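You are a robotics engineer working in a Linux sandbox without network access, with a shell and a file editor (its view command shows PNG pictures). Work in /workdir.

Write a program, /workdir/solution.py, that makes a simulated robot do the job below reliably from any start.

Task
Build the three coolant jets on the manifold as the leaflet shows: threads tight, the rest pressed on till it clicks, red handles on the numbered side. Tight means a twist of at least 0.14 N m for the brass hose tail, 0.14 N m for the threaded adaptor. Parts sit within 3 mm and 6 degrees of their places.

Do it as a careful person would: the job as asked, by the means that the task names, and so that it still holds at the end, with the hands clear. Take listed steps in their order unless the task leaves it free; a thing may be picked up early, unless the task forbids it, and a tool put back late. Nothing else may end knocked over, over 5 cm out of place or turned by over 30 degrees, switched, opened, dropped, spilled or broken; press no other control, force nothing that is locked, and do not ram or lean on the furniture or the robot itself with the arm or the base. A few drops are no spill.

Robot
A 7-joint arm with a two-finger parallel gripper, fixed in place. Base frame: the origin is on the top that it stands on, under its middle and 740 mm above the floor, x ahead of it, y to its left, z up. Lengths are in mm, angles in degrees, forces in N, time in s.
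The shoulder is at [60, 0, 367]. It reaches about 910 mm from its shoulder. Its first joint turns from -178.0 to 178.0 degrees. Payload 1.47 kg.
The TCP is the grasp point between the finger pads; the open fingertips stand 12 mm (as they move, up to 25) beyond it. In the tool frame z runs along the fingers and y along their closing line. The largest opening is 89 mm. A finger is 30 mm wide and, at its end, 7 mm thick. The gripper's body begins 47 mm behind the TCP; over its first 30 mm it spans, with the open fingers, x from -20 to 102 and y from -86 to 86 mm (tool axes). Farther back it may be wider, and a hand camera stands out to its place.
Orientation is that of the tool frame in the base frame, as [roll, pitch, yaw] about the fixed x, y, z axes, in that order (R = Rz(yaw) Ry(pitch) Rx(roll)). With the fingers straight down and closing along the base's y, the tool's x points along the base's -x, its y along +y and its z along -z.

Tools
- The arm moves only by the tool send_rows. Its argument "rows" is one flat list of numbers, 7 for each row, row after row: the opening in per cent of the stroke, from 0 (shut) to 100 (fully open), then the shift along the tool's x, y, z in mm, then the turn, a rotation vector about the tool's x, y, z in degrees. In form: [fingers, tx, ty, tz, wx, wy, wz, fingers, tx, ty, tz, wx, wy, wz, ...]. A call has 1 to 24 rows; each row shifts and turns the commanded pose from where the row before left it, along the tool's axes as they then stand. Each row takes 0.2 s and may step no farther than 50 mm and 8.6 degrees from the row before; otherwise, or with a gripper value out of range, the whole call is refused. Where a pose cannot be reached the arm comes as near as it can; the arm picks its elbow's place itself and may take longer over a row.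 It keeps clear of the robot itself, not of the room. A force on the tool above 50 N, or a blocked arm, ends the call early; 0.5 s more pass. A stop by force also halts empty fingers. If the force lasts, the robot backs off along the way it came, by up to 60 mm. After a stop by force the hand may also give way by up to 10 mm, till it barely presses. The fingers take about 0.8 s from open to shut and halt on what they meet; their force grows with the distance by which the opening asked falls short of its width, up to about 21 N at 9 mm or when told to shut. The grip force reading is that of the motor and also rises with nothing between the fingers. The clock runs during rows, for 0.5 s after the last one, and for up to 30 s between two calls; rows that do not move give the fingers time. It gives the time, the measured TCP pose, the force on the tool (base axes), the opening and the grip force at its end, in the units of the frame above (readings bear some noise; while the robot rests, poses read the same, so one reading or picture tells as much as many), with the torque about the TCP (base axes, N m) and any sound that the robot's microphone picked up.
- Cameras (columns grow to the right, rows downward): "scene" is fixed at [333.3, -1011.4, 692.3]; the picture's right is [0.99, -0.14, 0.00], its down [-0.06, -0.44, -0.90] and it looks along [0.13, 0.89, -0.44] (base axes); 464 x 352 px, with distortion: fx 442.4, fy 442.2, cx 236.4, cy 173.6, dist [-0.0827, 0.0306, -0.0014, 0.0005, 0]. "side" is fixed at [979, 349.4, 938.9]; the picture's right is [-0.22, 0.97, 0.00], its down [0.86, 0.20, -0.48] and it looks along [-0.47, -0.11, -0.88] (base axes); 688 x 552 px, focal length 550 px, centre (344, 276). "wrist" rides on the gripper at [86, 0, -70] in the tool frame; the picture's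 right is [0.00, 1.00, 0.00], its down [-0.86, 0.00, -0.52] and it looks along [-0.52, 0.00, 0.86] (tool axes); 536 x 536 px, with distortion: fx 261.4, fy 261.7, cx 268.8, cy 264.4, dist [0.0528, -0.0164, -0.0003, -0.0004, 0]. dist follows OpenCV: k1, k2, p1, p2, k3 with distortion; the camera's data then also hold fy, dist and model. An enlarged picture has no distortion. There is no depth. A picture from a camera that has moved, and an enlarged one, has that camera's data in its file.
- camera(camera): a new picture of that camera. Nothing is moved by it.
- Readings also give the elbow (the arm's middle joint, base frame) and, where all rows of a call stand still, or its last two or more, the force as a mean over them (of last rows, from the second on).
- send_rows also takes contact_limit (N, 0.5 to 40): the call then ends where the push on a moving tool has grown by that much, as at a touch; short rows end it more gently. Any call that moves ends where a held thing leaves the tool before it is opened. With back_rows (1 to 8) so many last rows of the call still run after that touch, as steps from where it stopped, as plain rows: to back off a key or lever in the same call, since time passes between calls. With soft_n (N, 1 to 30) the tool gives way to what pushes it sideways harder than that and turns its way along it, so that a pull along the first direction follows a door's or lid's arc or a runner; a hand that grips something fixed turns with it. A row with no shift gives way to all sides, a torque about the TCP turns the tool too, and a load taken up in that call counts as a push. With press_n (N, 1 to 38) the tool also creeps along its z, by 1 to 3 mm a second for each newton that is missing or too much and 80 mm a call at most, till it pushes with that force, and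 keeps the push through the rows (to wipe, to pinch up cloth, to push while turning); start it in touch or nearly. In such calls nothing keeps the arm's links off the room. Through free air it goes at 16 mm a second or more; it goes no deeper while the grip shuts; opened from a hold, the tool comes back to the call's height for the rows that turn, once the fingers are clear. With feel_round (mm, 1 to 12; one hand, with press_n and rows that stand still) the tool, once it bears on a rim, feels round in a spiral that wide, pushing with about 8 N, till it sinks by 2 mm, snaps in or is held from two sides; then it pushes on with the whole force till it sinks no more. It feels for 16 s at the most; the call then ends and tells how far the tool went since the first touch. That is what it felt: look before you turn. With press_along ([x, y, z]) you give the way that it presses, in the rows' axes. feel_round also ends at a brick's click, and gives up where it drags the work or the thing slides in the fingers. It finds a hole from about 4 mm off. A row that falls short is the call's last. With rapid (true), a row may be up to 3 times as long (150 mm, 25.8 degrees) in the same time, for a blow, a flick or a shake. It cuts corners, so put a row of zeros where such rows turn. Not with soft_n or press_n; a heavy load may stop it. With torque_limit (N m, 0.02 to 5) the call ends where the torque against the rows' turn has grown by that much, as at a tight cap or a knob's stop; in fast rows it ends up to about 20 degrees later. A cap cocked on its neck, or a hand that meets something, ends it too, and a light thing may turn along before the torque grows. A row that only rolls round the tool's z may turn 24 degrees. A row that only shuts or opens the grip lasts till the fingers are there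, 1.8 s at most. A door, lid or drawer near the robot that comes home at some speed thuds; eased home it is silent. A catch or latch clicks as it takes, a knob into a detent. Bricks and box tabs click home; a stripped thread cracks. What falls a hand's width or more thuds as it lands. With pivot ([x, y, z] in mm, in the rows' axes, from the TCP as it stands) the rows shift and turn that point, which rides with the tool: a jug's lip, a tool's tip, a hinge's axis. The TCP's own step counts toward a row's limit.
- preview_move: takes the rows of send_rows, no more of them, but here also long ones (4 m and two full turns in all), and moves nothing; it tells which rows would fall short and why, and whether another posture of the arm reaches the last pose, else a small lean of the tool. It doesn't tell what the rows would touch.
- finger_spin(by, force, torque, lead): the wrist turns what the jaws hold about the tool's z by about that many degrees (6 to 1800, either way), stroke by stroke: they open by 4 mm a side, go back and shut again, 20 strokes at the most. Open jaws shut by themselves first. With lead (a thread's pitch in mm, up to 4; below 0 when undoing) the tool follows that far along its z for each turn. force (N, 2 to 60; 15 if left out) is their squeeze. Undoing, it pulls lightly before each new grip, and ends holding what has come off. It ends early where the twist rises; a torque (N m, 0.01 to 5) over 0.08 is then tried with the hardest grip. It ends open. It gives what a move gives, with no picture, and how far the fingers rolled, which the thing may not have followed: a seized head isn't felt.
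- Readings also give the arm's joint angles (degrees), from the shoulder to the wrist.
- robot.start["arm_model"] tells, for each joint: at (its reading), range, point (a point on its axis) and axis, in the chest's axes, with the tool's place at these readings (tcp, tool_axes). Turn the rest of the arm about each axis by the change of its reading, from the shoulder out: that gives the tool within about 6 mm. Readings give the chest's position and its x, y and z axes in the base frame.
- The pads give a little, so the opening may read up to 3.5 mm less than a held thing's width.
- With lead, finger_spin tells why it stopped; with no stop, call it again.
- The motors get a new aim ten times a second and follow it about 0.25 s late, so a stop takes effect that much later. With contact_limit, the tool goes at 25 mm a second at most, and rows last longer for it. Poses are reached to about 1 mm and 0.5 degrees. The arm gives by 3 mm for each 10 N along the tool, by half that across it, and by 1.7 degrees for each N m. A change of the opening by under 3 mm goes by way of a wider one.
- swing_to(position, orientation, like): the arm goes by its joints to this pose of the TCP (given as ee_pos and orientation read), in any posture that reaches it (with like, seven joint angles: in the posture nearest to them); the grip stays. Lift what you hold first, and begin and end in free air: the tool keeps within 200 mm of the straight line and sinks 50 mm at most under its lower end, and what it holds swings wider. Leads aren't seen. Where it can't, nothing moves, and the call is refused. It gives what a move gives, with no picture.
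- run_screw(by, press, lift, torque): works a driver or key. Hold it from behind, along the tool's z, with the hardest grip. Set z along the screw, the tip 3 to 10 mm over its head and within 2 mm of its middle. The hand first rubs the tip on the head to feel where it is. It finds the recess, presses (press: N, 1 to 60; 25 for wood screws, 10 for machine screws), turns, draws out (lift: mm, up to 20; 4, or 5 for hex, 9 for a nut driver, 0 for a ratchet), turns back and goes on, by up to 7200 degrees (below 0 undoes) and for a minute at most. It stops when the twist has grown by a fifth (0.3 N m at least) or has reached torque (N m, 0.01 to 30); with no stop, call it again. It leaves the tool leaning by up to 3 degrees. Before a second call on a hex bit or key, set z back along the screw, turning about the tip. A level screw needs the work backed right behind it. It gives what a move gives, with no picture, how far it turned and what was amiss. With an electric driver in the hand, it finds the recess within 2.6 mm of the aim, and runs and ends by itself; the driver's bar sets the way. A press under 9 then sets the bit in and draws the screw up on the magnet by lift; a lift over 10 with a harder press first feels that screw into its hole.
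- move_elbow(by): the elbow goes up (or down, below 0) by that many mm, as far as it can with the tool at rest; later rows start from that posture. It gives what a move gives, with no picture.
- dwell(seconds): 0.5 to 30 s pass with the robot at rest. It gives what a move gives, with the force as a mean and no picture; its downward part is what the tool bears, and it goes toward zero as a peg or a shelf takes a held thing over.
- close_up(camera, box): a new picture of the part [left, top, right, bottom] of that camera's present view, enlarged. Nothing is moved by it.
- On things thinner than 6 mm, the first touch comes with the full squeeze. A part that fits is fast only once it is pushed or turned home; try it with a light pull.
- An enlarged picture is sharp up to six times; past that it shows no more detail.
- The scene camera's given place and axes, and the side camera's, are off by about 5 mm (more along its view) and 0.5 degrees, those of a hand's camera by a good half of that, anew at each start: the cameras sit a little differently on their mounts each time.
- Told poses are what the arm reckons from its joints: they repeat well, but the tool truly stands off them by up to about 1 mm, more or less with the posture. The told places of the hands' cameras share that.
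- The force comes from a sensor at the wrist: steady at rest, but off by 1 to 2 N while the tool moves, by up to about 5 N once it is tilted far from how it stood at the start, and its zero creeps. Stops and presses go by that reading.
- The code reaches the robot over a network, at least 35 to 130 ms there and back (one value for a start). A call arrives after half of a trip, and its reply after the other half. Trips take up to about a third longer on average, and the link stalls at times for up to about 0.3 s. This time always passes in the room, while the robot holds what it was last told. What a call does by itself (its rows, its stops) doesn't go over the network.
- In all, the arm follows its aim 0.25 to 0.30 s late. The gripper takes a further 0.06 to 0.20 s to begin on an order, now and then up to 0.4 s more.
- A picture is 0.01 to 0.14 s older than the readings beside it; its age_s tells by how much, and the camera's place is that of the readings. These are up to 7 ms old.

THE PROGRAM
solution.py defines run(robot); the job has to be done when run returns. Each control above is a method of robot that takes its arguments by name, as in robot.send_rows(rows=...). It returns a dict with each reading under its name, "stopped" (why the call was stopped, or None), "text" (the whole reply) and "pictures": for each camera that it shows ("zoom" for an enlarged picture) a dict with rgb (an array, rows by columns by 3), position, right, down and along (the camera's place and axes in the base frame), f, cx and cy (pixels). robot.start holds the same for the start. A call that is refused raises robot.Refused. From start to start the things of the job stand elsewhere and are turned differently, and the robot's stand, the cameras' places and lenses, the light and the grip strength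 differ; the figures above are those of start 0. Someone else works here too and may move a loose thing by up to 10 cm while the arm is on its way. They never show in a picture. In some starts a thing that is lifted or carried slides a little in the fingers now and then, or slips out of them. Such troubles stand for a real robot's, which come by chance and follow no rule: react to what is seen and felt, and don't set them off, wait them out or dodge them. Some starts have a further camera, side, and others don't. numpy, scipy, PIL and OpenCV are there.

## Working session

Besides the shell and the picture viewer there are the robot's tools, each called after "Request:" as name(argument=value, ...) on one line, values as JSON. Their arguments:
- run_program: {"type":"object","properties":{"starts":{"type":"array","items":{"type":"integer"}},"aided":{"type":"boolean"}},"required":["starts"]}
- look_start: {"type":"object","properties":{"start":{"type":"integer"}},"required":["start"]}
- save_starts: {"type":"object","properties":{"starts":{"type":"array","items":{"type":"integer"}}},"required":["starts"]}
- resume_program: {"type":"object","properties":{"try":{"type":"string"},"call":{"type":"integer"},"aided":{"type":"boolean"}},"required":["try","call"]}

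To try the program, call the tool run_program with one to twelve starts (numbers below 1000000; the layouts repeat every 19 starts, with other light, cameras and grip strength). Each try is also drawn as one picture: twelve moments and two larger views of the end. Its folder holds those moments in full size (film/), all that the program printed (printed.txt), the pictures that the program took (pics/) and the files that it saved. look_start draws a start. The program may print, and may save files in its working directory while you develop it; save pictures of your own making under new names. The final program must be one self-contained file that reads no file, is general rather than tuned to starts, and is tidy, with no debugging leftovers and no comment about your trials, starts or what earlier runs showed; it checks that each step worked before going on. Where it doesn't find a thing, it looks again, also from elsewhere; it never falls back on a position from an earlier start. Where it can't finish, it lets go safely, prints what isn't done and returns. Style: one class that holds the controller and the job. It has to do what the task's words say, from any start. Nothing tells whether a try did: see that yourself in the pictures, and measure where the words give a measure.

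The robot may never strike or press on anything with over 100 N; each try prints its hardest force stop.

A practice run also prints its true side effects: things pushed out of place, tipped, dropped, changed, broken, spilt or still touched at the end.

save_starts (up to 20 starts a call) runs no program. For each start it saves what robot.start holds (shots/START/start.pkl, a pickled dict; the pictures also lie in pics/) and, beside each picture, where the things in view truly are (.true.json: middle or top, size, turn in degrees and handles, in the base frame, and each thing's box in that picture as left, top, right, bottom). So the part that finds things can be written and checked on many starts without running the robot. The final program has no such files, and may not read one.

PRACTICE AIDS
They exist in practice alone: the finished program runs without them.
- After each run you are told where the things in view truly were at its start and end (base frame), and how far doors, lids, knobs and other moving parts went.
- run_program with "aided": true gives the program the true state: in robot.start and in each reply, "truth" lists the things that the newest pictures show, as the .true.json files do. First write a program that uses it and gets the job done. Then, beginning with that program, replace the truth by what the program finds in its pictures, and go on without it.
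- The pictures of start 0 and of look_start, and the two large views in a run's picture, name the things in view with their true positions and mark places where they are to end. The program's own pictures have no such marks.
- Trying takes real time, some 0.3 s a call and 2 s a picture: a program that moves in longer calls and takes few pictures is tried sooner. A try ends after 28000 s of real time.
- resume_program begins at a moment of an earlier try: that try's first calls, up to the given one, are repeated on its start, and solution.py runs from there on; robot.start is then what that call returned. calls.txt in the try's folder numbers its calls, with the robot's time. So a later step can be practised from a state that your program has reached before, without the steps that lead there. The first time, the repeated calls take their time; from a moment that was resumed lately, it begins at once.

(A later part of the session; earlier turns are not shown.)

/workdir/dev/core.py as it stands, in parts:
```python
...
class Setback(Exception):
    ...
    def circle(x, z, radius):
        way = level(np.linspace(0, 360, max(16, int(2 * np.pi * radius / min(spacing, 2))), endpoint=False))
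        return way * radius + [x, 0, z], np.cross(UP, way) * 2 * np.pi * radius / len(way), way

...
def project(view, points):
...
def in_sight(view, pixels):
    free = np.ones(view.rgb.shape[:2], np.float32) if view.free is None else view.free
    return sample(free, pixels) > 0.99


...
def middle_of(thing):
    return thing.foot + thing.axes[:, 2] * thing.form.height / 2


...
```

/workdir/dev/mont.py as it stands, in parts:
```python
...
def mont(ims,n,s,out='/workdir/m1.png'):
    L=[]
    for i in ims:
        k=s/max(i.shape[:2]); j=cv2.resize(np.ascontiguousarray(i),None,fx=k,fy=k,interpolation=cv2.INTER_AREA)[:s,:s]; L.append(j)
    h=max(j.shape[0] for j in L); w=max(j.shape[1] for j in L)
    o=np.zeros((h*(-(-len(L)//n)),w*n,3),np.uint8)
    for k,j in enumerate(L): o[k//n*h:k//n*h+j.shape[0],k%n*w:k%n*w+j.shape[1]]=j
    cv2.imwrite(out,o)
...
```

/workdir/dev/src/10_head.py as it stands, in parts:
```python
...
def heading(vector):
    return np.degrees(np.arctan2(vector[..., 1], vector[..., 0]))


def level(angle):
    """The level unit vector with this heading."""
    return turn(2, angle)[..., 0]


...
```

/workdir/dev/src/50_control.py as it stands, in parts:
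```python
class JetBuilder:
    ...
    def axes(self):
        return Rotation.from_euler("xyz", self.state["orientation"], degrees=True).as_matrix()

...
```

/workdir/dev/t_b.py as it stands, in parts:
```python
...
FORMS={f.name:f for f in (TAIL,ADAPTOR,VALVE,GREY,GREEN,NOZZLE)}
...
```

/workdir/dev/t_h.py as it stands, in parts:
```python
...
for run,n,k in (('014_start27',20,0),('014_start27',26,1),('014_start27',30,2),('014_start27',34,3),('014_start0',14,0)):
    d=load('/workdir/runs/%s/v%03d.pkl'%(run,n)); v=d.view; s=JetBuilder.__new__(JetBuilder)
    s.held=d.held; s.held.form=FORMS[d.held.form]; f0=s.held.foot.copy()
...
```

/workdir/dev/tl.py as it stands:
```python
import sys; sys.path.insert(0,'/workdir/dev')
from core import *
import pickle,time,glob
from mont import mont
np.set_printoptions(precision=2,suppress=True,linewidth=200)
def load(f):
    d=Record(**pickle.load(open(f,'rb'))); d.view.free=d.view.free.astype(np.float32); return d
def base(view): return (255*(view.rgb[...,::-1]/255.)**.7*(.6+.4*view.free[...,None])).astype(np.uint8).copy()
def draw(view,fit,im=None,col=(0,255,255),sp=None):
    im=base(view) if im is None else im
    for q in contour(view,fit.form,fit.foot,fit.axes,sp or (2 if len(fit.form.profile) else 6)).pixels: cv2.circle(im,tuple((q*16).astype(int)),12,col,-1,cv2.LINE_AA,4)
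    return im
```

Request:
run_program(starts=[38,49,50,51], aided=true)

```text
start 38: the program ran to its end; ended at 631 s after 198 calls; force stops 0; side effects: none; picture: runs/016_start38/film.png
truly, at the start (base frame, mm): brass hose tail middle [272.0, 298.0, 23.0], turned -43.0 degrees; threaded adaptor middle [488.0, 112.0, 18.0], turned 27.0 degrees; threaded adaptor middle [224.0, -17.0, 18.0], turned 42.0 degrees; threaded adaptor middle [722.0, 423.0, 18.0], turned -60.0 degrees; coolant valve middle [372.0, 303.0, 25.0], turned 23.0 degrees; coolant valve middle [243.0, 76.0, 25.0], turned 172.0 degrees; coolant valve middle [357.0, 38.0, 25.0], turned 20.0 degrees; long grey hose piece middle [248.0, 228.0, 26.0], turned -33.0 degrees; long grey hose piece middle [164.0, -104.0, 26.0], turned -154.0 degrees; long grey hose piece middle [282.0, 21.0, 26.0], turned -132.0 degrees; short green hose piece middle [564.0, 328.0, 16.0], turned 102.0 degrees; short green hose piece middle [585.0, 448.0, 16.0], turned -13.0 degrees; short green hose piece middle [547.0, 551.0, 16.0], turned 122.0 degrees; yellow nozzle middle [506.0, 402.0, 19.0], turned 159.0 degrees; yellow nozzle middle [646.0, 463.0, 19.0], turned -15.0 degrees; yellow nozzle middle [671.0, 292.0, 19.0], turned 113.0 degrees
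truly, at the end (base frame, mm): brass hose tail middle [311.0, 170.0, 49.0], turned 12.0 degrees; threaded adaptor middle [361.0, 219.0, 44.0], turned 132.0 degrees; threaded adaptor middle [410.0, 269.0, 44.0], turned 132.0 degrees; threaded adaptor middle [686.0, 500.0, 12.0], turned 117.0 degrees; coolant valve middle [372.0, 303.0, 25.0], turned 23.0 degrees; coolant valve middle [243.0, 76.0, 25.0], turned 172.0 degrees; coolant valve middle [357.0, 38.0, 25.0], turned 20.0 degrees; long grey hose piece middle [248.0, 228.0, 26.0], turned -33.0 degrees; long grey hose piece middle [164.0, -104.0, 26.0], turned -154.0 degrees; long grey hose piece middle [282.0, 21.0, 26.0], turned -132.0 degrees; short green hose piece middle [564.0, 328.0, 16.0], turned 102.0 degrees; short green hose piece middle [585.0, 448.0, 16.0], turned -13.0 degrees; short green hose piece middle [547.0, 551.0, 16.0], turned 122.0 degrees; yellow nozzle middle [506.0, 402.0, 19.0], turned 159.0 degrees; yellow nozzle middle [646.0, 463.0, 19.0], turned -15.0 degrees; yellow nozzle middle [671.0, 292.0, 19.0], turned 113.0 degrees
Not done: the threaded adaptor at port 3, and all that follows.

start 49: the program ran to its end; ended at 1040 s after 430 calls; force stops 0; side effects: none; picture: runs/016_start49/film.png
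truly, at the start (base frame, mm): brass hose tail middle [213.0, -190.0, 23.0], turned 122.0 degrees; threaded adaptor middle [687.0, -225.0, 18.0], turned -22.0 degrees; threaded adaptor middle [806.0, -138.0, 18.0], turned -110.0 degrees; threaded adaptor middle [645.0, -165.0, 18.0], turned -94.0 degrees; coolant valve middle [418.0, -280.0, 25.0], turned -42.0 degrees; coolant valve middle [60.0, -142.0, 25.0], turned 94.0 degrees; coolant valve middle [257.0, -253.0, 25.0], turned -7.0 degrees; long grey hose piece middle [237.0, -57.0, 26.0], turned 95.0 degrees; long grey hose piece middle [520.0, -44.0, 26.0], turned -119.0 degrees; long grey hose piece middle [349.0, 9.0, 26.0], turned 80.0 degrees; short green hose piece middle [493.0, 16.0, 16.0], turned -33.0 degrees; short green hose piece middle [636.0, -68.0, 16.0], turned -150.0 degrees; short green hose piece middle [713.0, -132.0, 16.0], turned 147.0 degrees; yellow nozzle middle [575.0, -2.0, 19.0], turned -92.0 degrees; yellow nozzle middle [722.0, -13.0, 19.0], turned -59.0 degrees; yellow nozzle middle [843.0, -238.0, 19.0], turned 44.0 degrees
truly, at the end (base frame, mm): brass hose tail middle [340.0, -100.0, 49.0], turned -98.0 degrees; threaded adaptor middle [480.0, -100.0, 44.0], turned 81.0 degrees; threaded adaptor middle [550.0, -100.0, 44.0], turned -38.0 degrees; threaded adaptor middle [410.0, -100.0, 44.0], turned -40.0 degrees; coolant valve middle [410.0, -104.0, 76.0], turned 1.0 degrees; coolant valve middle [550.0, -105.0, 76.0], turned 1.0 degrees; coolant valve middle [480.0, -105.0, 76.0], turned 1.0 degrees; long grey hose piece middle [550.0, -100.0, 116.0], turned 17.0 degrees; long grey hose piece middle [410.0, -100.0, 116.0], turned -120.0 degrees; long grey hose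 piece middle [480.0, -100.0, 116.0], turned -11.0 degrees; short green hose piece middle [410.0, -100.0, 147.0], turned -124.0 degrees; short green hose piece middle [480.0, -100.0, 147.0], turned 135.0 degrees; short green hose piece middle [550.0, -100.0, 147.0], turned 72.0 degrees; yellow nozzle middle [410.0, -100.0, 171.0], turned 178.0 degrees; yellow nozzle middle [480.0, -100.0, 171.0], turned -150.0 degrees; yellow nozzle middle [550.0, -100.0, 170.0], turned -2.0 degrees
The three jets are built.

start 50: the program ran to its end; ended at 1340 s after 592 calls; force stops 4, the hardest at 50 N; side effects: none; picture: runs/016_start50/film.png
truly, at the start (base frame, mm): brass hose tail middle [518.0, 160.0, 23.0], turned 59.0 degrees; threaded adaptor middle [598.0, 241.0, 18.0], turned -107.0 degrees; threaded adaptor middle [470.0, 284.0, 24.0], turned -133.0 degrees; threaded adaptor middle [246.0, 35.0, 18.0], turned -176.0 degrees; coolant valve middle [157.0, 109.0, 25.0], turned -33.0 degrees; coolant valve middle [303.0, -45.0, 25.0], turned 125.0 degrees; coolant valve middle [201.0, 182.0, 25.0], turned 111.0 degrees; long grey hose piece middle [150.0, -140.0, 26.0], turned -17.0 degrees; long grey hose piece middle [216.0, -62.0, 26.0], turned 31.0 degrees; long grey hose piece middle [341.0, -7.0, 26.0], turned -71.0 degrees; short green hose piece middle [534.0, 258.0, 16.0], turned -46.0 degrees; short green hose piece middle [420.0, 523.0, 16.0], turned 20.0 degrees; short green hose piece middle [717.0, 391.0, 16.0], turned -12.0 degrees; yellow nozzle middle [619.0, 331.0, 19.0], turned -71.0 degrees; yellow nozzle middle [445.0, 46.0, 19.0], turned 65.0 degrees; yellow nozzle middle [529.0, 348.0, 19.0], turned -145.0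 degrees
truly, at the end (base frame, mm): brass hose tail middle [276.0, 134.0, 49.0], turned -2.0 degrees; threaded adaptor middle [424.0, 283.0, 44.0], turned 12.0 degrees; threaded adaptor middle [375.0, 233.0, 44.0], turned -49.0 degrees; threaded adaptor middle [325.0, 184.0, 44.0], turned -123.0 degrees; coolant valve middle [378.0, 230.0, 76.0], turned 45.0 degrees; coolant valve middle [428.0, 280.0, 76.0], turned 44.0 degrees; coolant valve middle [328.0, 181.0, 76.0], turned 46.0 degrees; long grey hose piece middle [425.0, 283.0, 116.0], turned 9.0 degrees; long grey hose piece middle [375.0, 233.0, 116.0], turned 12.0 degrees; long grey hose piece middle [325.0, 184.0, 116.0], turned -116.0 degrees; short green hose piece middle [325.0, 184.0, 147.0], turned -121.0 degrees; short green hose piece middle [375.0, 233.0, 147.0], turned -100.0 degrees; short green hose piece middle [425.0, 283.0, 147.0], turned -92.0 degrees; yellow nozzle middle [424.0, 283.0, 171.0], turned -146.0 degrees; yellow nozzle middle [325.0, 184.0, 171.0], turned 20.0 degrees; yellow nozzle middle [375.0, 233.0, 171.0], turned 139.0 degrees
The three jets are built.

start 51: the program ran to its end; ended at 1234 s after 552 calls; force stops 0; side effects: none; picture: runs/016_start51/film.png
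truly, at the start (base frame, mm): brass hose tail middle [75.0, -287.0, 23.0], turned 81.0 degrees; threaded adaptor middle [123.0, -358.0, 18.0], turned 61.0 degrees; threaded adaptor middle [96.0, -427.0, 18.0], turned 42.0 degrees; threaded adaptor middle [113.0, -219.0, 18.0], turned -2.0 degrees; coolant valve middle [355.0, -709.0, 25.0], turned 174.0 degrees; coolant valve middle [236.0, -567.0, 25.0], turned 134.0 degrees; coolant valve middle [192.0, -674.0, 25.0], turned -138.0 degrees; long grey hose piece middle [306.0, -212.0, 26.0], turned 11.0 degrees; long grey hose piece middle [164.0, -590.0, 26.0], turned 86.0 degrees; long grey hose piece middle [373.0, -526.0, 26.0], turned 37.0 degrees; short green hose piece middle [169.0, -56.0, 16.0], turned -28.0 degrees; short green hose piece middle [263.0, -93.0, 16.0], turned 22.0 degrees; short green hose piece middle [389.0, -131.0, 16.0], turned -97.0 degrees; yellow nozzle middle [153.0, 45.0, 19.0], turned -142.0 degrees; yellow nozzle middle [334.0, -89.0, 19.0], turned -79.0 degrees; yellow nozzle middle [236.0, -21.0, 19.0], turned 34.0 degrees
truly, at the end (base frame, mm): brass hose tail middle [200.0, -460.0, 49.0], turned 147.0 degrees; threaded adaptor middle [200.0, -390.0, 44.0], turned 147.0 degrees; threaded adaptor middle [200.0, -250.0, 44.0], turned 87.0 degrees; threaded adaptor middle [200.0, -320.0, 44.0], turned 89.0 degrees; coolant valve middle [204.0, -251.0, 76.0], turned 83.0 degrees; coolant valve middle [205.0, -390.0, 76.0], turned 89.0 degrees; coolant valve middle [204.0, -320.0, 76.0], turned 90.0 degrees; long grey hose piece middle [200.0, -320.0, 116.0], turned 71.0 degrees; long grey hose piece middle [200.0, -390.0, 116.0], turned 175.0 degrees; long grey hose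 piece middle [200.0, -250.0, 116.0], turned 97.0 degrees; short green hose piece middle [200.0, -250.0, 147.0], turned 55.0 degrees; short green hose piece middle [200.0, -390.0, 147.0], turned 35.0 degrees; short green hose piece middle [200.0, -320.0, 147.0], turned -38.0 degrees; yellow nozzle middle [200.0, -250.0, 171.0], turned -140.0 degrees; yellow nozzle middle [200.0, -390.0, 170.0], turned -48.0 degrees; yellow nozzle middle [200.0, -320.0, 171.0], turned 28.0 degrees
The three jets are built.
```

```bash
cd /workdir; cut -c1-260 runs/016_start38/log.txt
```

```text
    swing_to [  90.  -37.  -64.  129.  -35.   73. -138.] -> [ 36. -21.  -1. 140.  -1.  51.   1.] [16.1, -33.0, 660.0] t 7.6
man [385.7 243.8   0. ] 44.91 [0.58, -1.0, -5.55, -0.01, 0.05, 0.19] strip 0.93 leaflet 0.74
search v7..12 loose 16 lacking []
== brass hose tail 0 #42 t=100 real=143
 pick v13 #51 [272.7 297.6   0. ] 0.89 err [ 0.7 -0.4  0.3] yaw 17/-43.0 tilt 0.0/0 | pose [226.7   0. ] gt 0 direct gap 25.0 foot [ 0.9  0.  36.5]
 held v14 0.68 moved [-0.1  0.1 -0.6] J [77, 3, -41, 163, 8, 15, -74] err [-0.  -0.2  0.6] yaw 72/12.0 tilt 0.7/0
   #56 send_r [311.5, 167.8, 66.9] [0.2, 0.0, 0.5] 24.3 ['TOUCH']
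 top v15 #59 (5.5, 0.89, array([ 0.3, -0.6, -1.1]), 'err [ 0.3 -0.4  1.8] yaw 12/12.0 tilt 0.0/0')
    finger_spin [ 74.  14. -30. 159.  40.  11. -97.] -> [ 52.  12. -14. 161.  16.   9.  42.] [138.1, 78.9, 643.1] t 213.5
   #64 finger [311.9, 169.6, 66.9] [0.1, 0.3, -0.3] 37.1 ['fingers rolled: 1076.0', 'strokes: 8', 'stopped: the twist at the wrist rose to the torque asked for']
 top v16 #66 (0.7, 0.9, array([-0.1, -0.1, -0.1]), 'err [ 0.3 -0.4  1. ] yaw 12/12.0 tilt 0.0/0')
== threaded adaptor 1 #66 t=215 real=248
 pick v17 #75 [488.4 110.6   0. ] 0.81 err [ 0.4 -1.4  0.2] yaw 26/27.0 tilt 0.0/0 | pose [176.4   0. ] gt 0 direct gap 25.0 foot [ 0.  -0.  36.9]
 held v18 0.67 moved [ 0.1  0.3 -0.5] J [33, 12, 3, 149, -2, 19, -65] err [ 0.1 -0.1  0.4] yaw 132/131.0 tilt 0.3/1
   #80 send_r [360.6, 218.5, 67.4] [0.6, 0.4, 0.4] 24.3 ['TOUCH']
 top v19 #83 (4.9, 0.79, array([-0.1, -0.1, -0.1]), 'err [-0.1  0.   1.1] yaw 12/132.0 tilt 0.0/0')
    finger_spin [ 36.  18.   0. 148.  -0.  14. -65.] -> [ 45.  19.  -7. 148.   9.  14.  48.] [167.0, 97.1, 628.0] t 317.9
   #88 finger [360.9, 219.0, 65.1] [-0.1, 0.1, 0.2] 37.1 ['fingers rolled: 1066.0', 'strokes: 8', 'stopped: the twist at the wrist rose to the torque asked for']
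 top v20 #90 (0.4, 0.8, array([ 0. , -0.1,  0.1]), 'err [-0.1  0.   0.6] yaw 12/132.0 tilt 0.0/0')
== threaded adaptor 2 #90 t=320 real=347
 pick v21 #99 [223.5 -17.2   0. ] 0.74 err [-0.5 -0.2  0.2] yaw 42/42.0 tilt 0.0/0 | pose [192.1 -24. ] gt -24 RELAY gap 25.0 foot [16.7 -0.  35. ]
 held v22 0.72 moved [ 0.6 -0.   3.2] J [50, 58, -1, 65, 1, 81, 0] err [ 0.8 -0.6  0.2] yaw 80/80.0 tilt 1.5/1
 put #106 [428.8 441.7  -0. ]
 pick v23 #115 [429.1 442.2   0. ] 0.8 err [ 0.1 -0.8  0.2] yaw 20/80.0 tilt 0.0/0 | pose [230.2   0. ] gt 0 direct gap 25.0 foot [-0.6  0.1 36.4]
 held v24 0.66 moved [ 0.8  0.  -0.6] J [30, 20, 7, 134, -5, 25, -60] err [0.4 0.2 0.8] yaw 71/131.0 tilt 0.5/0
   #121 send_r [410.5, 267.6, 66.5] [0.0, 0.5, 0.5] 25.0 ['TOUCH']
 top v25 #124 (5.0, 0.8, array([ 0. , -0.1, -0.2]), 'err [ 0.5 -0.5  1.2] yaw 11/131.0 tilt 0.0/0')
    finger_spin [ 30.  26.   6. 134.  -7.  21. -58.] -> [ 44.  26.  -5. 134.   8.  20.  49.] [189.9, 118.2, 606.9] t 453.4
   #129 finger [410.2, 268.2, 65.4] [0.1, 0.2, -0.1] 37.1 ['fingers rolled: 1056.0', 'strokes: 8', 'stopped: the twist at the wrist rose to the torque asked for']
 top v26 #131 (0.4, 0.84, array([ 0.1, -0.3,  0.3]), 'err [ 0.5 -0.5  0.7] yaw 12/132.0 tilt 0.0/0')
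== threaded adaptor 3 #131 t=455 real=482
>>> Trying again, as the fingers did not close on the threaded adaptor.
search v29..30 loose 13 lacking []
>>> Trying again, as no way was found to take a threaded adaptor.
search v32..31 loose 13 lacking []
>>> Trying again, as no way was found to take a threaded adaptor.
search v33..32 loose 13 lacking []
    swing_to [ 40. -35. -34. 143.  -7.  70. -97.] -> [ 35. -21.   2. 140.   1.  51.  -0.] [13.9, -30.0, 659.8] t 529.1
>>> Trying again, as no way was found to take a threaded adaptor.
search v34..33 loose 13 lacking []
>>> Trying again, as no way was found to take a threaded adaptor.
search v35..34 loose 13 lacking []
    swing_to [ 59. -29. -36. 139.  -4.  68. -99.] -> [ 38. -21.  -1. 140.  -0.  51.   0.] [17.0, -35.0, 659.9] t 563.9
>>> Trying again, as no way was found to take a threaded adaptor.
search v36..35 loose 13 lacking []
>>> Trying again, as no way was found to take a threaded adaptor.
search v37..36 loose 13 lacking []
    swing_to [ 58. -29. -36. 139.  -4.  68. -99.] -> [ 38. -21.  -1. 140.  -0.  51.   0.] [16.8, -34.1, 660.0] t 598.3
>>> Trying again, as no way was found to take a threaded adaptor.
search v38..37 loose 13 lacking []
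>>> Trying again, as no way was found to take a threaded adaptor.
search v39..38 loose 13 lacking []
    swing_to [ 58. -29. -36. 139.  -4.  67. -99.] -> [ 38. -21.  -1. 140.  -0.  51.   0.] [18.0, -33.1, 660.1] t 630.7
>>> Trying again, as no way was found to take a threaded adaptor.
>>> Not done: the threaded adaptor at port 3, and all that follows.
real 697.1021366119385 sim 630.7
```

```bash
cd /workdir; for s in 49 50 51; do echo "--- $s"; grep -n ">>>\|leant\|force on\|blocked\|out of reach\|went since\|thud\|crack\|^real\|^man" runs/016_start$s/log.txt | cut -c1-250; done
```

```text
--- 49
2:man [ 445.6 -100.8    0. ] -0.16 [0.18, -3.06, -1.53, -0.24, 0.29, -0.15] strip 0.89 leaflet 0.78
114:>>> The three jets are built.
115:real 1126.2307713031769 sim 1039.7
--- 50
2:man [349.7 208.6   0. ] 44.92 [-4.4, 2.19, -1.38, -0.05, 0.0, -0.13] strip 0.88 leaflet 0.82
6:>>> Trying again, as the brass hose tail slipped out of the fingers.
15:   #88 send_r [275.0, 134.9, 67.8] [0.7, -0.2, -0.7] 24.4 ['the tool went since the first touch: [-0.7, 0.6, -0.1]', 'stopped in row 4: it sank and bears again, or is held from two sides']
18:   #96 finger [275.3, 133.9, 71.0] [0.2, 0.5, 0.8] 24.1 ['stopped: the force on the tool passed its limit at 50 N (the readings are from after the stop); the commanded pose is no', 'fingers rolled: 153.0', 'strokes: 2']
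22:   #105 finger [274.6, 133.3, 69.4] [-0.6, -0.5, 3.0] 24.1 ['stopped: the force on the tool passed its limit at 50 N (the readings are from after the stop); the commanded pose is no', 'fingers rolled: 239.0', 'strokes: 2']
26:   #114 finger [275.6, 133.7, 74.9] [0.1, -0.8, 2.4] 12.9 ['stopped: the force on the tool passed its limit at 50 N (the readings are from after the stop); the commanded pose is no', 'fingers rolled: 206.0', 'strokes: 2']
30:   #123 finger [275.8, 135.0, 70.3] [-1.5, -0.4, 4.8] 23.5 ['stopped: the force on the tool passed its limit at 50 N (the readings are from after the stop); the commanded pose is no', 'fingers rolled: 213.0', 'strokes: 2']
45:   #169 send_r [324.3, 183.2, 66.9] [2.4, -4.9, 8.8] 24.4 ['the tool went since the first touch: [-0.8, 0.2, -0.1]']
76:>>> Trying again, as a coolant valve is no longer where it was.
78:>>> Trying again, as a coolant valve is no longer where it was.
80:>>> Trying again, as a coolant valve is no longer where it was.
82:>>> Trying again, as a coolant valve is no longer where it was.
84:>>> Trying again, as a coolant valve is no longer where it was.
132:>>> Trying again, as the short green hose piece slipped out of the fingers.
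163:>>> The three jets are built.
164:real 1506.6805679798126 sim 1340.1
--- 51
2:man [ 200.1 -354.7    0. ] 89.97 [-4.03, -0.21, 2.17, 0.05, 0.07, -0.17] strip 0.96 leaflet 0.85
24:>>> Trying again, as the fingers did not close on the threaded adaptor.
60:   #216 send_r [274.8, -504.5, 169.4] [0.3, 0.0, -0.4] 0.0 ['heard: thud', 'stopped in row 9: the held thing left the tool']
61:>>> Trying again, as the coolant valve slipped out of the fingers.
74:>>> Trying again, as a long grey hose piece is no longer where it was.
77:>>> Trying again, as a long grey hose piece is no longer where it was.
79:>>> Trying again, as a long grey hose piece is no longer where it was.
81:>>> Trying again, as a long grey hose piece is no longer where it was.
89:>>> Trying again, as a long grey hose piece is no longer where it was.
91:>>> Trying again, as a long grey hose piece is no longer where it was.
111:>>> Trying again, as the short green hose piece slipped out of the fingers.
148:>>> The three jets are built.
149:real 1388.1494817733765 sim 1233.8
```

```bash
cd /workdir/dev; cat > t_v.py <<'E'
# show views with known loose (cyan), truth centres (red) : t_v.py run n n n
from t_b import *
run=sys.argv[1]; ims=[]
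for n in map(int,sys.argv[2:]):
    d=load('/workdir/runs/%s/v%03d.pkl'%(run,n)); v=d.view; im=base(v)
    for p in d.loose:
        p.form=FORMS[p.form]
        if (p.foot-v.eye)@v.axes[:,2]>30 and in_sight(v,project(v,middle_of(p))[None])[0]: draw(v,p,im,(255,255,0),4)
    for t in d.truth or []:
        if t['name'] in FORMS: cv2.circle(im,tuple(project(v,np.array(t['centre'],float)).astype(int).tolist()),3,(0,0,255),-1)
    cv2.putText(im,'v%d #%d'%(n,d.call),(5,20),0,.7,(0,255,0),2); ims.append(im)
    y=heading(v.tool[:,1])-90; print(n,'tcp',v.tcp,'yaw %.0f tilt %.0f'%(y,np.degrees(np.arctan2(-v.tool[:,2]@level(y),-v.tool[2,2]))),'target',d.target,'gap',d.gap)
mont(ims,min(len(ims),4 if len(ims)>6 else 3),400 if len(ims)>6 else 480)
E
python3 t_v.py 016_start38 27 28 29 30 31; sed -n 131,150p ../runs/016_start38/calls.txt
```

```text
27 tcp [722.9 422.3 101.4] yaw -151 tilt 24 target [721.97 422.08  18.25] gap 46.1
28 tcp [664.4 386.3 257.6] yaw -148 tilt 13 target [722.31 422.01  15.  ] gap 44.5
29 tcp [595.8 398.5 326.9] yaw -143 tilt 13 target [651.15 437.8   15.  ] gap 44.5
30 tcp [361.6 175.7 327.6] yaw -150 tilt 13 target [420.99 208.34  15.  ] gap 44.5
31 tcp [343.  110.  294.1] yaw -105 tilt 13 target [361.6 175.7  51. ] gap 44.5
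131 455.3 s close_up
132 457.0 s send_rows
133 457.1 s preview_move
134 460.1 s send_rows
135 460.2 s close_up
136 460.6 s preview_move
137 462.1 s send_rows
138 465.6 s send_rows
139 467.0 s send_rows
140 468.4 s send_rows
141 471.5 s send_rows
142 471.6 s preview_move
143 473.8 s send_rows
144 473.9 s close_up
145 478.8 s preview_move
146 480.6 s send_rows
147 480.6 s close_up
148 489.7 s preview_move
149 492.5 s send_rows
150 492.6 s close_up
```

View /workdir/m1.png

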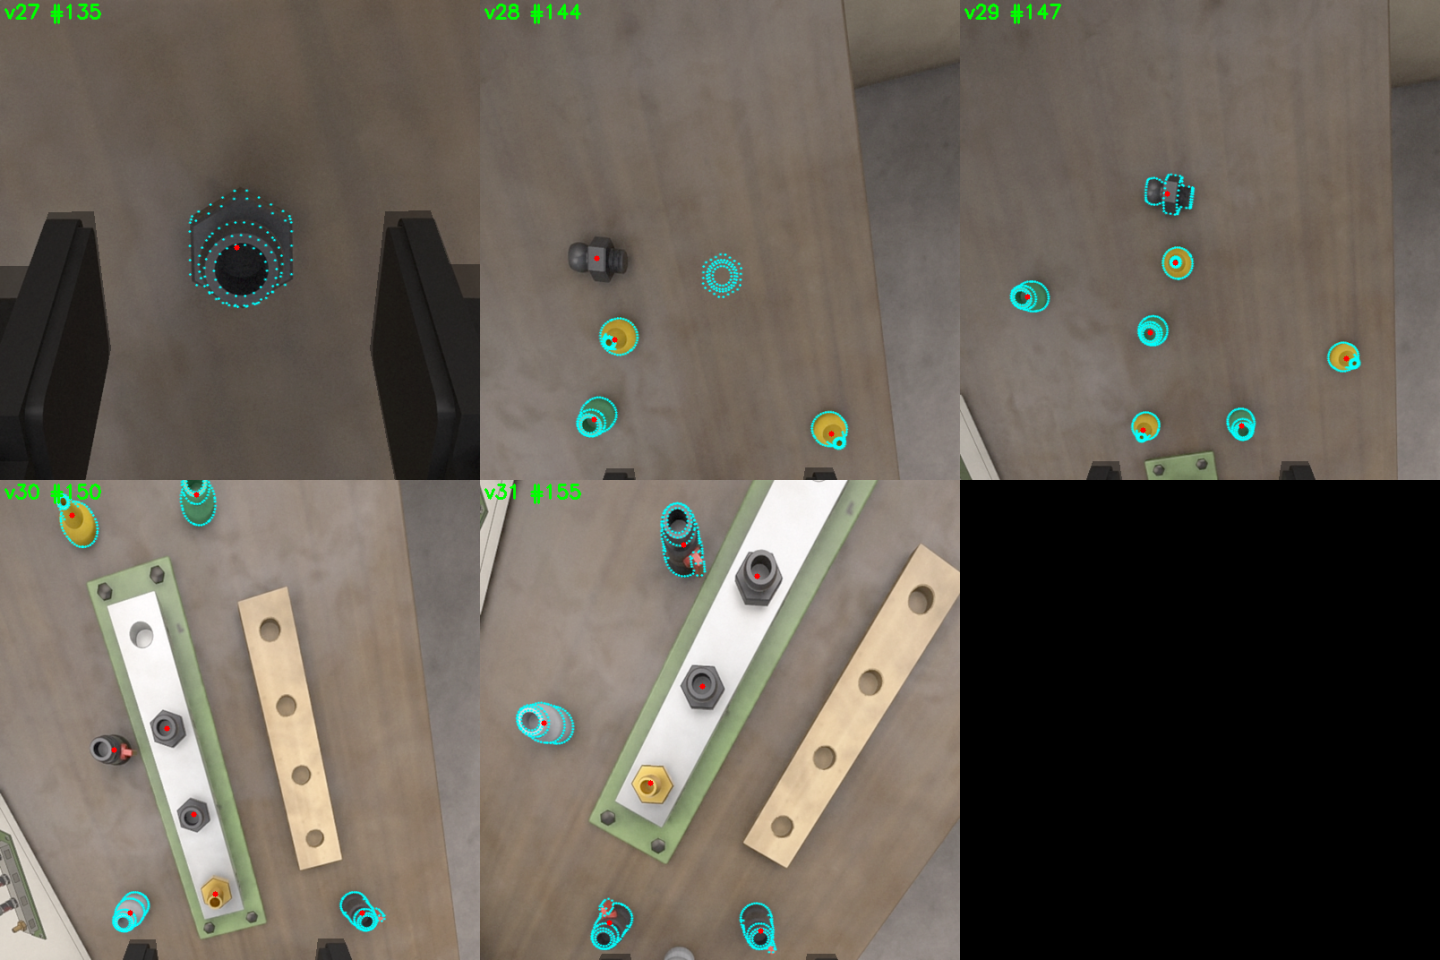

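```bash
cd /workdir/dev; sed -n 3,34p ../runs/016_start50/log.txt | cut -c1-235; echo ...; sed -n 72,92p ../runs/016_start50/log.txt | cut -c1-200;  echo ...; sed -n 128,140p ../runs/016_start50/log.txt | cut -c1-200
```

```text
search v7..11 loose 16 lacking []
== brass hose tail 0 #39 t=89 real=121
   #48 send_r [517.3, 160.3, 98.6] [0.2, 0.0, 0.0] 0.0 ['stopped in row 6: the held thing left the tool']
>>> Trying again, as the brass hose tail slipped out of the fingers.
search v14..13 loose 16 lacking []
 pick v14 #62 [524.8 146.8  13.7] 0.74 err [-0.1 -0.8  0.6] yaw -179/49.0 tilt 92.6/95 | pose [-38.9  58.6] gt -34 RELAY gap 28.0 foot [ 3.8 -0.  34.4]
 held v15 0.68 moved [-0.  -0.4  1. ] J [55, 67, -38, 62, 57, 92, 27] err [ 1.  -0.2  0.8] yaw 164/-72.0 tilt 3.1/2
 put #70 [466.4 417.3   0. ]
    swing_to [ 45.  56. -36.  40.  54. 118.  43.] -> [ 38. -20.  -2. 140.  -1.  51.   1.] [18.9, -34.0, 660.0] t 163.3
 pick v16 #80 [465.2 417.6   0. ] 0.89 err [ 0.2 -0.4  0.3] yaw 48/-72.0 tilt 0.0/0 | pose [197.9   0. ] gt 0 direct gap 24.4 foot [-0.1  0.  37.4]
 held v17 0.66 moved [-1.4 -0.5 -0.2] J [16, -5, 18, 172, 8, 13, -74] err [-0.4 -0.9  0.6] yaw 131/11.0 tilt 1.6/0
   #87 send_r [276.3, 134.1, 72.5] [-0.4, -0.3, 0.2] 24.4 ['TOUCH']
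   #88 send_r [275.0, 134.9, 67.8] [0.7, -0.2, -0.7] 24.4 ['the tool went since the first touch: [-0.7, 0.6, -0.1]', 'stopped in row 4: it sank and bears again, or is held from two sides']
 top v18 #91 (4.5, 0.89, array([-0.4, -0.1, -0.1]), 'err [-0.6 -0.5  0.8] yaw 11/11.0 tilt 0.0/0')
    finger_spin [ 23.   6.   5. 171. -13.   3. -60.] -> [ 63.   6. -22. 170.  29.   4.  78.] [114.0, 62.2, 653.0] t 216.9
   #96 finger [275.3, 133.9, 71.0] [0.2, 0.5, 0.8] 24.1 ['stopped: the force on the tool passed its limit at 50 N (the readings are from after the stop); the commanded pose is no', 'fingers rolled: 153.0', 'strokes: 2']
 top v19 #98 (3.3, 0.87, array([ 0.3, -0.2,  0.5]), 'err [-0.6  0.5 -0.4] yaw 24/-156.0 tilt 0.0/0')
    swing_to [ 63. -51. -24. 153. -20.  76. 118.] -> [ 36. -21.  -0. 140.  -0.  51.   0.] [15.9, -32.1, 660.1] t 224.1
    finger_spin [ 44.   7.  -6. 170.  22.   3. -97.] -> [ 95.  12. -46. 167.  60.  10. 126.] [90.1, 98.0, 646.0] t 240.4
   #105 finger [274.6, 133.3, 69.4] [-0.6, -0.5, 3.0] 24.1 ['stopped: the force on the tool passed its limit at 50 N (the readings are from after the stop); the commanded pose is no', 'fingers rolled: 239.0', 'strokes: 2']
 top v20 #107 (4.0, 0.83, array([ 0.6, -0.2, -0.4]), 'err [-0.6  0.5  1.3] yaw 14/-46.0 tilt 0.0/0')
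    swing_to [ 172.   54. -149.  152.   25.   79.  142.] -> [ 36. -21.  -0. 140.  -0.  51.   0.] [17.0, -32.1, 660.2] t 249.5
    finger_spin [ 46.   7.  -7. 170.  21.   3. -87.] -> [ 98.   9. -52. 168.  50.  10. 123.] [90.1, 84.1, 650.9] t 265.2
   #114 finger [275.6, 133.7, 74.9] [0.1, -0.8, 2.4] 12.9 ['stopped: the force on the tool passed its limit at 50 N (the readings are from after the stop); the commanded pose is no', 'fingers rolled: 206.0', 'strokes: 2']
 top v21 #116 (2.8, 0.85, array([ 0.4, -0.5,  0.2]), 'err [-0.6  0.5  1.1] yaw 26/86.0 tilt 0.0/0')
    swing_to [ 172.   54. -149.  152.   25.   78.  132.] -> [ 36. -21.  -1. 140.  -0.  51.   0.] [16.1, -33.1, 660.0] t 273.3
    finger_spin [ 44.   7.  -8. 171.  14.   2. -93.] -> [ 90.  10. -43. 167.  54.   8.  99.] [96.0, 90.1, 647.9] t 289.2
   #123 finger [275.8, 135.0, 70.3] [-1.5, -0.4, 4.8] 23.5 ['stopped: the force on the tool passed its limit at 50 N (the readings are from after the stop); the commanded pose is no', 'fingers rolled: 213.0', 'strokes: 2']
 top v22 #125 (1.7, 0.91, array([ 0.8, -0.4,  0.3]), 'err [-0.6  0.5  1. ] yaw 45/-135.0 tilt 0.0/0')
    swing_to [ 172.   54. -148.  152.   26.   79.  111.] -> [ 36. -21.  -0. 140.   0.  51.  -0.] [15.9, -32.0, 660.0] t 297.9
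    finger_spin [ 38.   8.  -2. 170.  14.   2. -53.] -> [ 70.  10. -25. 167.  51.   5.  88.] [112.9, 83.9, 647.9] t 321.9
   #132 finger [275.6, 133.9, 65.2] [-0.2, 0.2, 0.0] 37.2 ['fingers rolled: 203.0', 'strokes: 3', 'stopped: the twist at the wrist rose to the torque asked for']
...
 held v41 0.75 moved [ 0.4 -0.3 -0.6] J [31, -2, 4, 159, 0, 23, 80] err [-0.3  0.4  0.4] yaw 44/45.0 tilt 0.6/0
   #258 send_r [324.3, 184.2, 91.3] [2.2, -0.8, 4.4] 22.7 ['heard: snap']
 top v42 #262 (0.3, 0.75, array([ 0.8, -0.4,  1.4]), 'err [-0.6  0.4  0.5] yaw 46/46.0 tilt 0.0/0')
== coolant valve 2 #262 t=743 real=792
>>> Trying again, as a coolant valve is no longer where it was.
search v45..44 loose 11 lacking []
>>> Trying again, as a coolant valve is no longer where it was.
search v47..46 loose 11 lacking []
>>> Trying again, as a coolant valve is no longer where it was.
search v49..48 loose 11 lacking []
>>> Trying again, as a coolant valve is no longer where it was.
search v51..50 loose 11 lacking []
>>> Trying again, as a coolant valve is no longer where it was.
search v53..52 loose 11 lacking []
 pick v53 #315 [158.3 111.8   0. ] 0.69 err [-0.7 -0.2  0.2] yaw -33/-33.0 tilt 0.0/0 | pose [206.6 -24. ] gt -24 RELAY gap 22.7 foot [ 1.4  0.  45.8]
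 held v54 0.65 moved [ 0.2 -0.4  1.9] J [53, 22, 0, 128, 0, 54, 0] err [-0.7 -0.3 -0.3] yaw -8/-4.0 tilt 0.9/1
   #320 send_r [275.5, 293.5, 44.1] [-0.7, 0.4, -0.5] 22.4 ['TOUCH']
 put #322 [264.9 279.6  -0. ]
 pick v55 #331 [266.3 280.8   0. ] 0.77 err [0.2 0.3 0.2] yaw -2/-4.0 tilt 0.0/0 | pose [87.8  0. ] gt 0 direct gap 22.7 foot [ 0.3  0.1 40.9]
 held v56 0.73 moved [ 0.7 -0.3 -0.6] J [57, 9, -19, 146, 6, 26, 78] err [-0.6 -0.1  0.4] yaw 43/43.0 tilt 0.2/0
   #336 send_r [373.8, 233.6, 91.9] [0.0, -2.6, 3.9] 22.7 ['heard: snap']
...
 top v77 #466 (0.2, 0.91, array([ 0.8, -0.6,  1.8]), 'err [-0.1 -0.1  0.2] yaw 0/-121.0 tilt 0.0/0')
== short green hose piece 2 #466 t=1136 real=1262
 pick v78 #474 [419.7 523.3   0. ] 0.85 err [-0.3  0.3  0. ] yaw 0/20.0 tilt 0.0/0 | pose [225.   0.] gt 0 direct gap 25.5 foot [ 0.  -0.  26.1]
   #476 send_r [402.4, 410.6, 129.8] [0.9, -0.2, -0.1] 0.0 ['stopped in row 8: the held thing left the tool']
>>> Trying again, as the short green hose piece slipped out of the fingers.
search v80..79 loose 5 lacking []
 pick v80 #491 [416.  504.7  -0. ] 0.83 err [ 0.  -0.3 -0. ] yaw 0/-10.0 tilt 0.0/0 | pose [225.   0.] gt 0 direct gap 26.0 foot [-0.5  0.  26.3]
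 held v81 0.87 moved [ 1.7 -0.4 -0.6] J [39, -2, -2, 144, 0, 38, 82] err [ 0.2 -0.4  0.7] yaw -90/-100.0 tilt 0.7/0
   #497 send_r [373.6, 234.6, 157.6] [1.3, -2.8, 4.4] 26.0 ['heard: snap']
 top v82 #501 (0.6, 0.91, array([ 0.8, -0.5,  1.5]), 'err [-0.5  0.3  0.6] yaw 0/-100.0 tilt 0.0/0')
== short green hose piece 3 #501 t=1191 real=1322
 pick v83 #509 [716.8 390.5   0. ] 0.81 err [-0.2 -0.5  0. ] yaw 0/-12.0 tilt 0.0/0 | pose [210.  24.] gt 24 RELAY gap 25.2 foot [-13.3   0.   28.3]
 held v84 0.81 moved [ 0.6 -0.3 -0.8] J [21, 36, 2, 121, -16, -1, 13] err [-0.  -0.2  1.3] yaw -5/-17.0 tilt 0.4/0
```

```bash
cd /workdir/dev; sed -n '22,28p;44,116p' ../runs/016_start51/log.txt | cut -c1-200
```

```text
== threaded adaptor 2 #82 t=287 real=304
    swing_to [-24. -15. -44. 128. -11.  64.  63.] -> [-69. -21.   0. 140.   0.  51.  -0.] [40.8, 51.1, 660.1] t 291.8
>>> Trying again, as the fingers did not close on the threaded adaptor.
    swing_to [-50. -55. -11. 158. -22.  79.  99.] -> [-68. -21.   0. 140.  -0.  51.   0.] [40.0, 50.0, 660.0] t 323.2
search v21..20 loose 14 lacking []
    swing_to [-85. -41.  47. 142.   4.  82. 116.] -> [-71. -21.   2. 140.   1.  51.  -1.] [44.1, 52.0, 660.1] t 336.5
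 pick v21 #112 [  76.3 -295.8   -0. ] 0.83 err [0.3 0.2 0.2] yaw -1/-1.0 tilt 0.0/0 | pose [88.9  0. ] gt 0 direct gap 24.8 foot [ 0.3  0.1 37.1]
== coolant valve 1 #153 t=543 real=550
    swing_to [-21. -45. -33. 148. -23.  74.  85.] -> [-69. -21.   1. 140.   0.  51.  -0.] [41.1, 51.0, 660.0] t 547.7
 pick v29 #163 [ 233.1 -569.2   -0. ] 0.79 err [-0.5  0.3  0.2] yaw 135/134.0 tilt 0.0/0 | pose [224.8   0. ] gt 0 direct gap 22.8 foot [-0.4 -0.  40.8]
 held v30 0.76 moved [ 0.3 -0.2 -0.6] J [-62, 12, -8, 140, 4, 28, -73] err [-0.3 -0.   1. ] yaw 90/89.0 tilt 0.2/0
   #168 send_r [200.5, -389.8, 92.0] [0.7, 1.4, 2.6] 22.8 ['heard: snap']
 top v31 #172 (-0.1, 0.8, array([ 0.9, -0.1,  1.6]), 'err [-0.4  0.3  0.2] yaw 89/89.0 tilt 0.0/0')
== coolant valve 2 #172 t=576 real=588
 pick v32 #181 [ 194.5 -677.6    0. ] 0.81 err [ 0.2 -1.   0.2] yaw -138/-138.0 tilt 0.0/0 | pose [-47.7   0. ] gt 0 direct gap 22.8 foot [ 0.8 -0.  40.5]
 held v33 0.76 moved [ 0.3 -0.2 -0.6] J [-46, 2, -20, 154, 2, 24, -68] err [0.3 0.7 0.9] yaw 90/90.0 tilt 0.1/0
   #187 send_r [199.4, -320.0, 91.5] [0.6, 2.0, 4.6] 22.8 ['heard: snap']
 top v34 #191 (1.0, 0.81, array([0.6, 0.2, 0.9]), 'err [-0.4  0.3  1.2] yaw 90/90.0 tilt 0.0/0')
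== coolant valve 3 #191 t=612 real=624
 pick v35 #199 [ 355.1 -713.1    0. ] 0.88 err [ 0.4 -0.6  0.3] yaw 175/174.0 tilt 0.0/0 | pose [445.2  24. ] gt 24 RELAY gap 22.8 foot [-19.    0.   40.8]
 held v36 0.81 moved [ 1.  -0.1 -0.7] J [-51, 42, -14, 108, 40, 10, -30] err [ 1.  -0.8  1.7] yaw -158/-159.0 tilt 0.2/0
 put #206 [ 299.7 -589.9    0. ]
 pick v37 #214 [ 300.  -589.4   -0. ] 0.86 err [ 1.2 -0.   0.2] yaw -166/-159.0 tilt 0.0/0 | pose [103.9   0. ] gt 0 direct gap 22.8 foot [ 0.   0.  40.7]
   #216 send_r [274.8, -504.5, 169.4] [0.3, 0.0, -0.4] 0.0 ['heard: thud', 'stopped in row 9: the held thing left the tool']
>>> Trying again, as the coolant valve slipped out of the fingers.
    swing_to [-29.  20. -44.  97.  15.  69.  25.] -> [-69. -21.   0. 140.   0.  50.  -0.] [39.9, 52.2, 659.0] t 666.6
search v39..38 loose 10 lacking []
 pick v39 #233 [ 300.8 -587.5    0. ] 0.85 err [ 1.  -0.4  0.2] yaw -150/-156.0 tilt 0.0/0 | pose [119.8   0. ] gt 0 direct gap 22.8 foot [ 0.3 -0.  39.8]
 held v40 0.79 moved [ 0.5 -0.2 -0.5] J [-54, -8, -7, 166, -2, 22, 120] err [-0.6  0.4  0.1] yaw 91/84.0 tilt 0.1/0
   #240 send_r [200.4, -249.9, 91.0] [-2.8, 1.1, 9.0] 22.8 ['heard: snap']
 top v41 #244 (0.3, 0.78, array([-1.1, -0.3,  1.8]), 'err [-0.4  1.3  0.5] yaw 89/83.0 tilt 0.0/0')
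== long grey hose piece 1 #244 t=702 real=734
 pick v42 #253 [ 165.  -589.2    0. ] 0.8 err [1.  0.8 0.2] yaw 0/86.0 tilt 0.0/0 | pose [90.  0.] gt 0 direct gap 26.0 foot [-0.1 -0.  43.4]
 held v43 0.84 moved [ 0.9 -0.2 -0.6] J [-84, 5, 13, 140, -2, 35, -69] err [0.5 0.4 0.8] yaw 90/176.0 tilt 0.4/0
   #258 send_r [199.6, -390.2, 133.6] [-0.1, 1.2, 3.0] 26.0 ['heard: snap']
 top v44 #262 (0.1, 0.81, array([1.1, 0.2, 1.8]), 'err [0.1 0.3 0.4] yaw 0/176.0 tilt 0.0/0')
== long grey hose piece 2 #262 t=732 real=767
>>> Trying again, as a long grey hose piece is no longer where it was.
    swing_to [-70. -32.  26. 143.  14.  68. -54.] -> [-69. -20.   1. 140.   0.  51.  -0.] [42.2, 50.0, 659.9] t 745.0
search v47..46 loose 8 lacking []
>>> Trying again, as a long grey hose piece is no longer where it was.
search v49..48 loose 8 lacking []
>>> Trying again, as a long grey hose piece is no longer where it was.
search v51..50 loose 8 lacking []
>>> Trying again, as a long grey hose piece is no longer where it was.
search v53..52 loose 8 lacking []
    swing_to [ -33.  -27.  -24.  140.    2.   68. -105.] -> [-68. -20.  -1. 140.   0.  51.  -0.] [39.1, 49.2, 660.0] t 806.8
 pick v53 #307 [ 306.1 -211.7    0. ] 0.76 err [0.1 0.3 0.2] yaw 0/11.0 tilt 0.0/0 | pose [120.   0.] gt 0 direct gap 26.0 foot [ 0.1 -0.1 43.4]
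 held v54 0.82 moved [ 0.2 -0.1 -0.9] J [-67, -6, 1, 153, 0, 32, -66] err [ 1.3 -0.   0.4] yaw 59/70.0 tilt 0.2/0
   #313 send_r [199.8, -320.3, 133.1] [-0.2, 2.2, 5.6] 26.0 ['heard: snap']
 top v55 #317 (0.8, 0.82, array([1.2, 0.1, 2. ]), 'err [0.1 0.3 1.1] yaw 0/71.0 tilt 0.0/0')
== long grey hose piece 3 #317 t=833 real=890
>>> Trying again, as a long grey hose piece is no longer where it was.
search v58..57 loose 7 lacking []
>>> Trying again, as a long grey hose piece is no longer where it was.
search v60..59 loose 7 lacking []
 pick v60 #341 [ 373.3 -525.3    0. ] 0.8 err [0.3 0.7 0.2] yaw 0/37.0 tilt 0.0/0 | pose [120.   0.] gt 0 direct gap 25.6 foot [-0.1  0.1 44.3]
 held v61 0.87 moved [ 0.3 -0.2 -1. ] J [-63, -18, 3, 165, 1, 34, -60] err [0.3 0.8 0.5] yaw 59/96.0 tilt 0.7/0
   #347 send_r [200.2, -250.3, 134.4] [-1.0, 1.6, 6.1] 25.6 ['heard: snap']
 top v62 #351 (0.7, 0.78, array([ 0.7, -0.1,  1.3]), 'err [0.1 0.3 0.9] yaw 0/97.0 tilt 0.0/0')
== short green hose piece 1 #351 t=889 real=958
 pick v63 #359 [262.8 -92.2   0. ] 0.92 err [-0.2  0.8  0. ] yaw 0/22.0 tilt 0.0/0 | pose [165. -12.] gt -12 RELAY gap 24.8 foot [12.3 -0.  27.5]
 held v64 0.88 moved [ 0.3 -0.2 -0.7] J [-68, 8, 31, 155, -9, 30, 7] err [ 0.   0.2 -0.1] yaw -20/2.0 tilt 0.8/0
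   #364 send_r [293.9, -165.9, 29.2] [-0.3, -0.1, -0.2] 24.8 ['TOUCH']
 put #366 [ 299.8 -169.8    0. ]
    swing_to [-68. -30.  28. 140.  12.  80. -13.] -> [-69. -21.   1. 140.   0.  51.  -0.] [41.0, 51.0, 660.1] t 924.5
 pick v65 #376 [ 299.6 -169.6    0. ] 0.91 err [-0.4  0.4  0. ] yaw 0/2.0 tilt 0.0/0 | pose [150.   0.] gt 0 direct gap 25.2 foot [ 0.4 -0.  27.4]
 held v66 0.89 moved [ 0.  -0.2 -3.3] J [-64, 2, -6, 139, 0, 39, -70] err [0.1 0.8 0.2] yaw 30/35.0 tilt 0.7/0
   #381 send_r [199.4, -389.6, 155.8] [-0.5, 0.2, 2.9] 24.8 ['heard: snap']
 top v67 #385 (0.6, 0.93, array([ 0.8, -0.1,  1.3]), 'err [0.1 0.3 0.6] yaw 0/35.0 tilt 0.0/0')
== short green hose piece 2 #385 t=955 real=1043
   preview: would fall short: row 4, 5 (row 4: the arm would meet the robot's body; short by 8.0 mm and 0.0 degrees; another posture of the arm reaches the last pose)
   preview: would fall short: row 4, 5 (row 4: the arm would meet the robot's body; short by 9.0 mm and 0.0 degrees; another posture of the arm reaches the last pose)
 pick v68 #395 [168.7 -56.    0. ] 0.84 err [-0.3  0.   0. ] yaw 0/-28.0 tilt 0.0/0 | pose [165. -34.] gt -34 RELAY gap 26.0 foot [13.4  0.  27.6]
>>> Trying again, as the short green hose piece slipped out of the fingers.
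search v70..69 loose 5 lacking []
 pick v70 #411 [ 389.4 -130.9    0. ] 0.9 err [0.4 1.1 0. ] yaw 0/-98.0 tilt 0.0/0 | pose [120.   0.] gt 0 direct gap 24.8 foot [-0.4 -0.1 26.7]
 held v71 0.88 moved [ 0.6 -0.1 -0.9] J [-72, -10, 6, 152, 2, 38, -68] err [ 1.  -0.1  1. ] yaw 60/-38.0 tilt 0.4/0
   #416 send_r [199.6, -320.1, 157.4] [-0.5, 1.7, 5.0] 24.8 ['heard: snap']
 top v72 #420 (0.6, 0.93, array([ 0.8, -0.1,  1.4]), 'err [0.1 0.3 0.6] yaw 0/-38.0 tilt 0.0/0')
```

```bash
cd /workdir/dev; python3 t_v.py 016_start50 43 44 53; cp ../m1.png ../m2.png; python3 t_v.py 016_start51 45 46 56 37 39 40; python3 - <<'E'
import cv2,numpy as np
a=cv2.imread('/workdir/m2.png'); b=cv2.imread('/workdir/m1.png'); cv2.imwrite('/workdir/m1.png',np.vstack([a,b]))
E
```

```text
43 tcp [174.8 118.1 104.4] yaw -154 tilt -24 target [159.23 111.87  25.25] gap 38.4
44 tcp [194.8 151.3 261.8] yaw -132 tilt -15 target [159.23 111.87  15.  ] gap 44.5
53 tcp [175.  118.9 104.7] yaw -154 tilt -24 target [159.02 111.89  25.25] gap 39.5
45 tcp [ 306.  -211.4  105.8] yaw -180 tilt 0 target [ 306.18 -211.96   26.25] gap 41.6
46 tcp [ 261.5 -263.4  256.8] yaw -131 tilt 13 target [ 306.18 -211.96   15.  ] gap 45.6
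56 tcp [ 373.4 -524.9  105.7] yaw -240 tilt -0 target [ 373.07 -525.11   26.25] gap 41.6
37 tcp [ 299.9 -590.5  102.7] yaw -248 tilt 0 target [ 299.7  -589.89   25.25] gap 38.8
39 tcp [ 300.3 -587.1  101.9] yaw -245 tilt -0 target [ 300.57 -587.55   25.25] gap 40.0
40 tcp [ 199.7 -249.5  128.2] yaw 0 tilt -0 target [ 200.13 -249.71  101.75] gap 22.8
```

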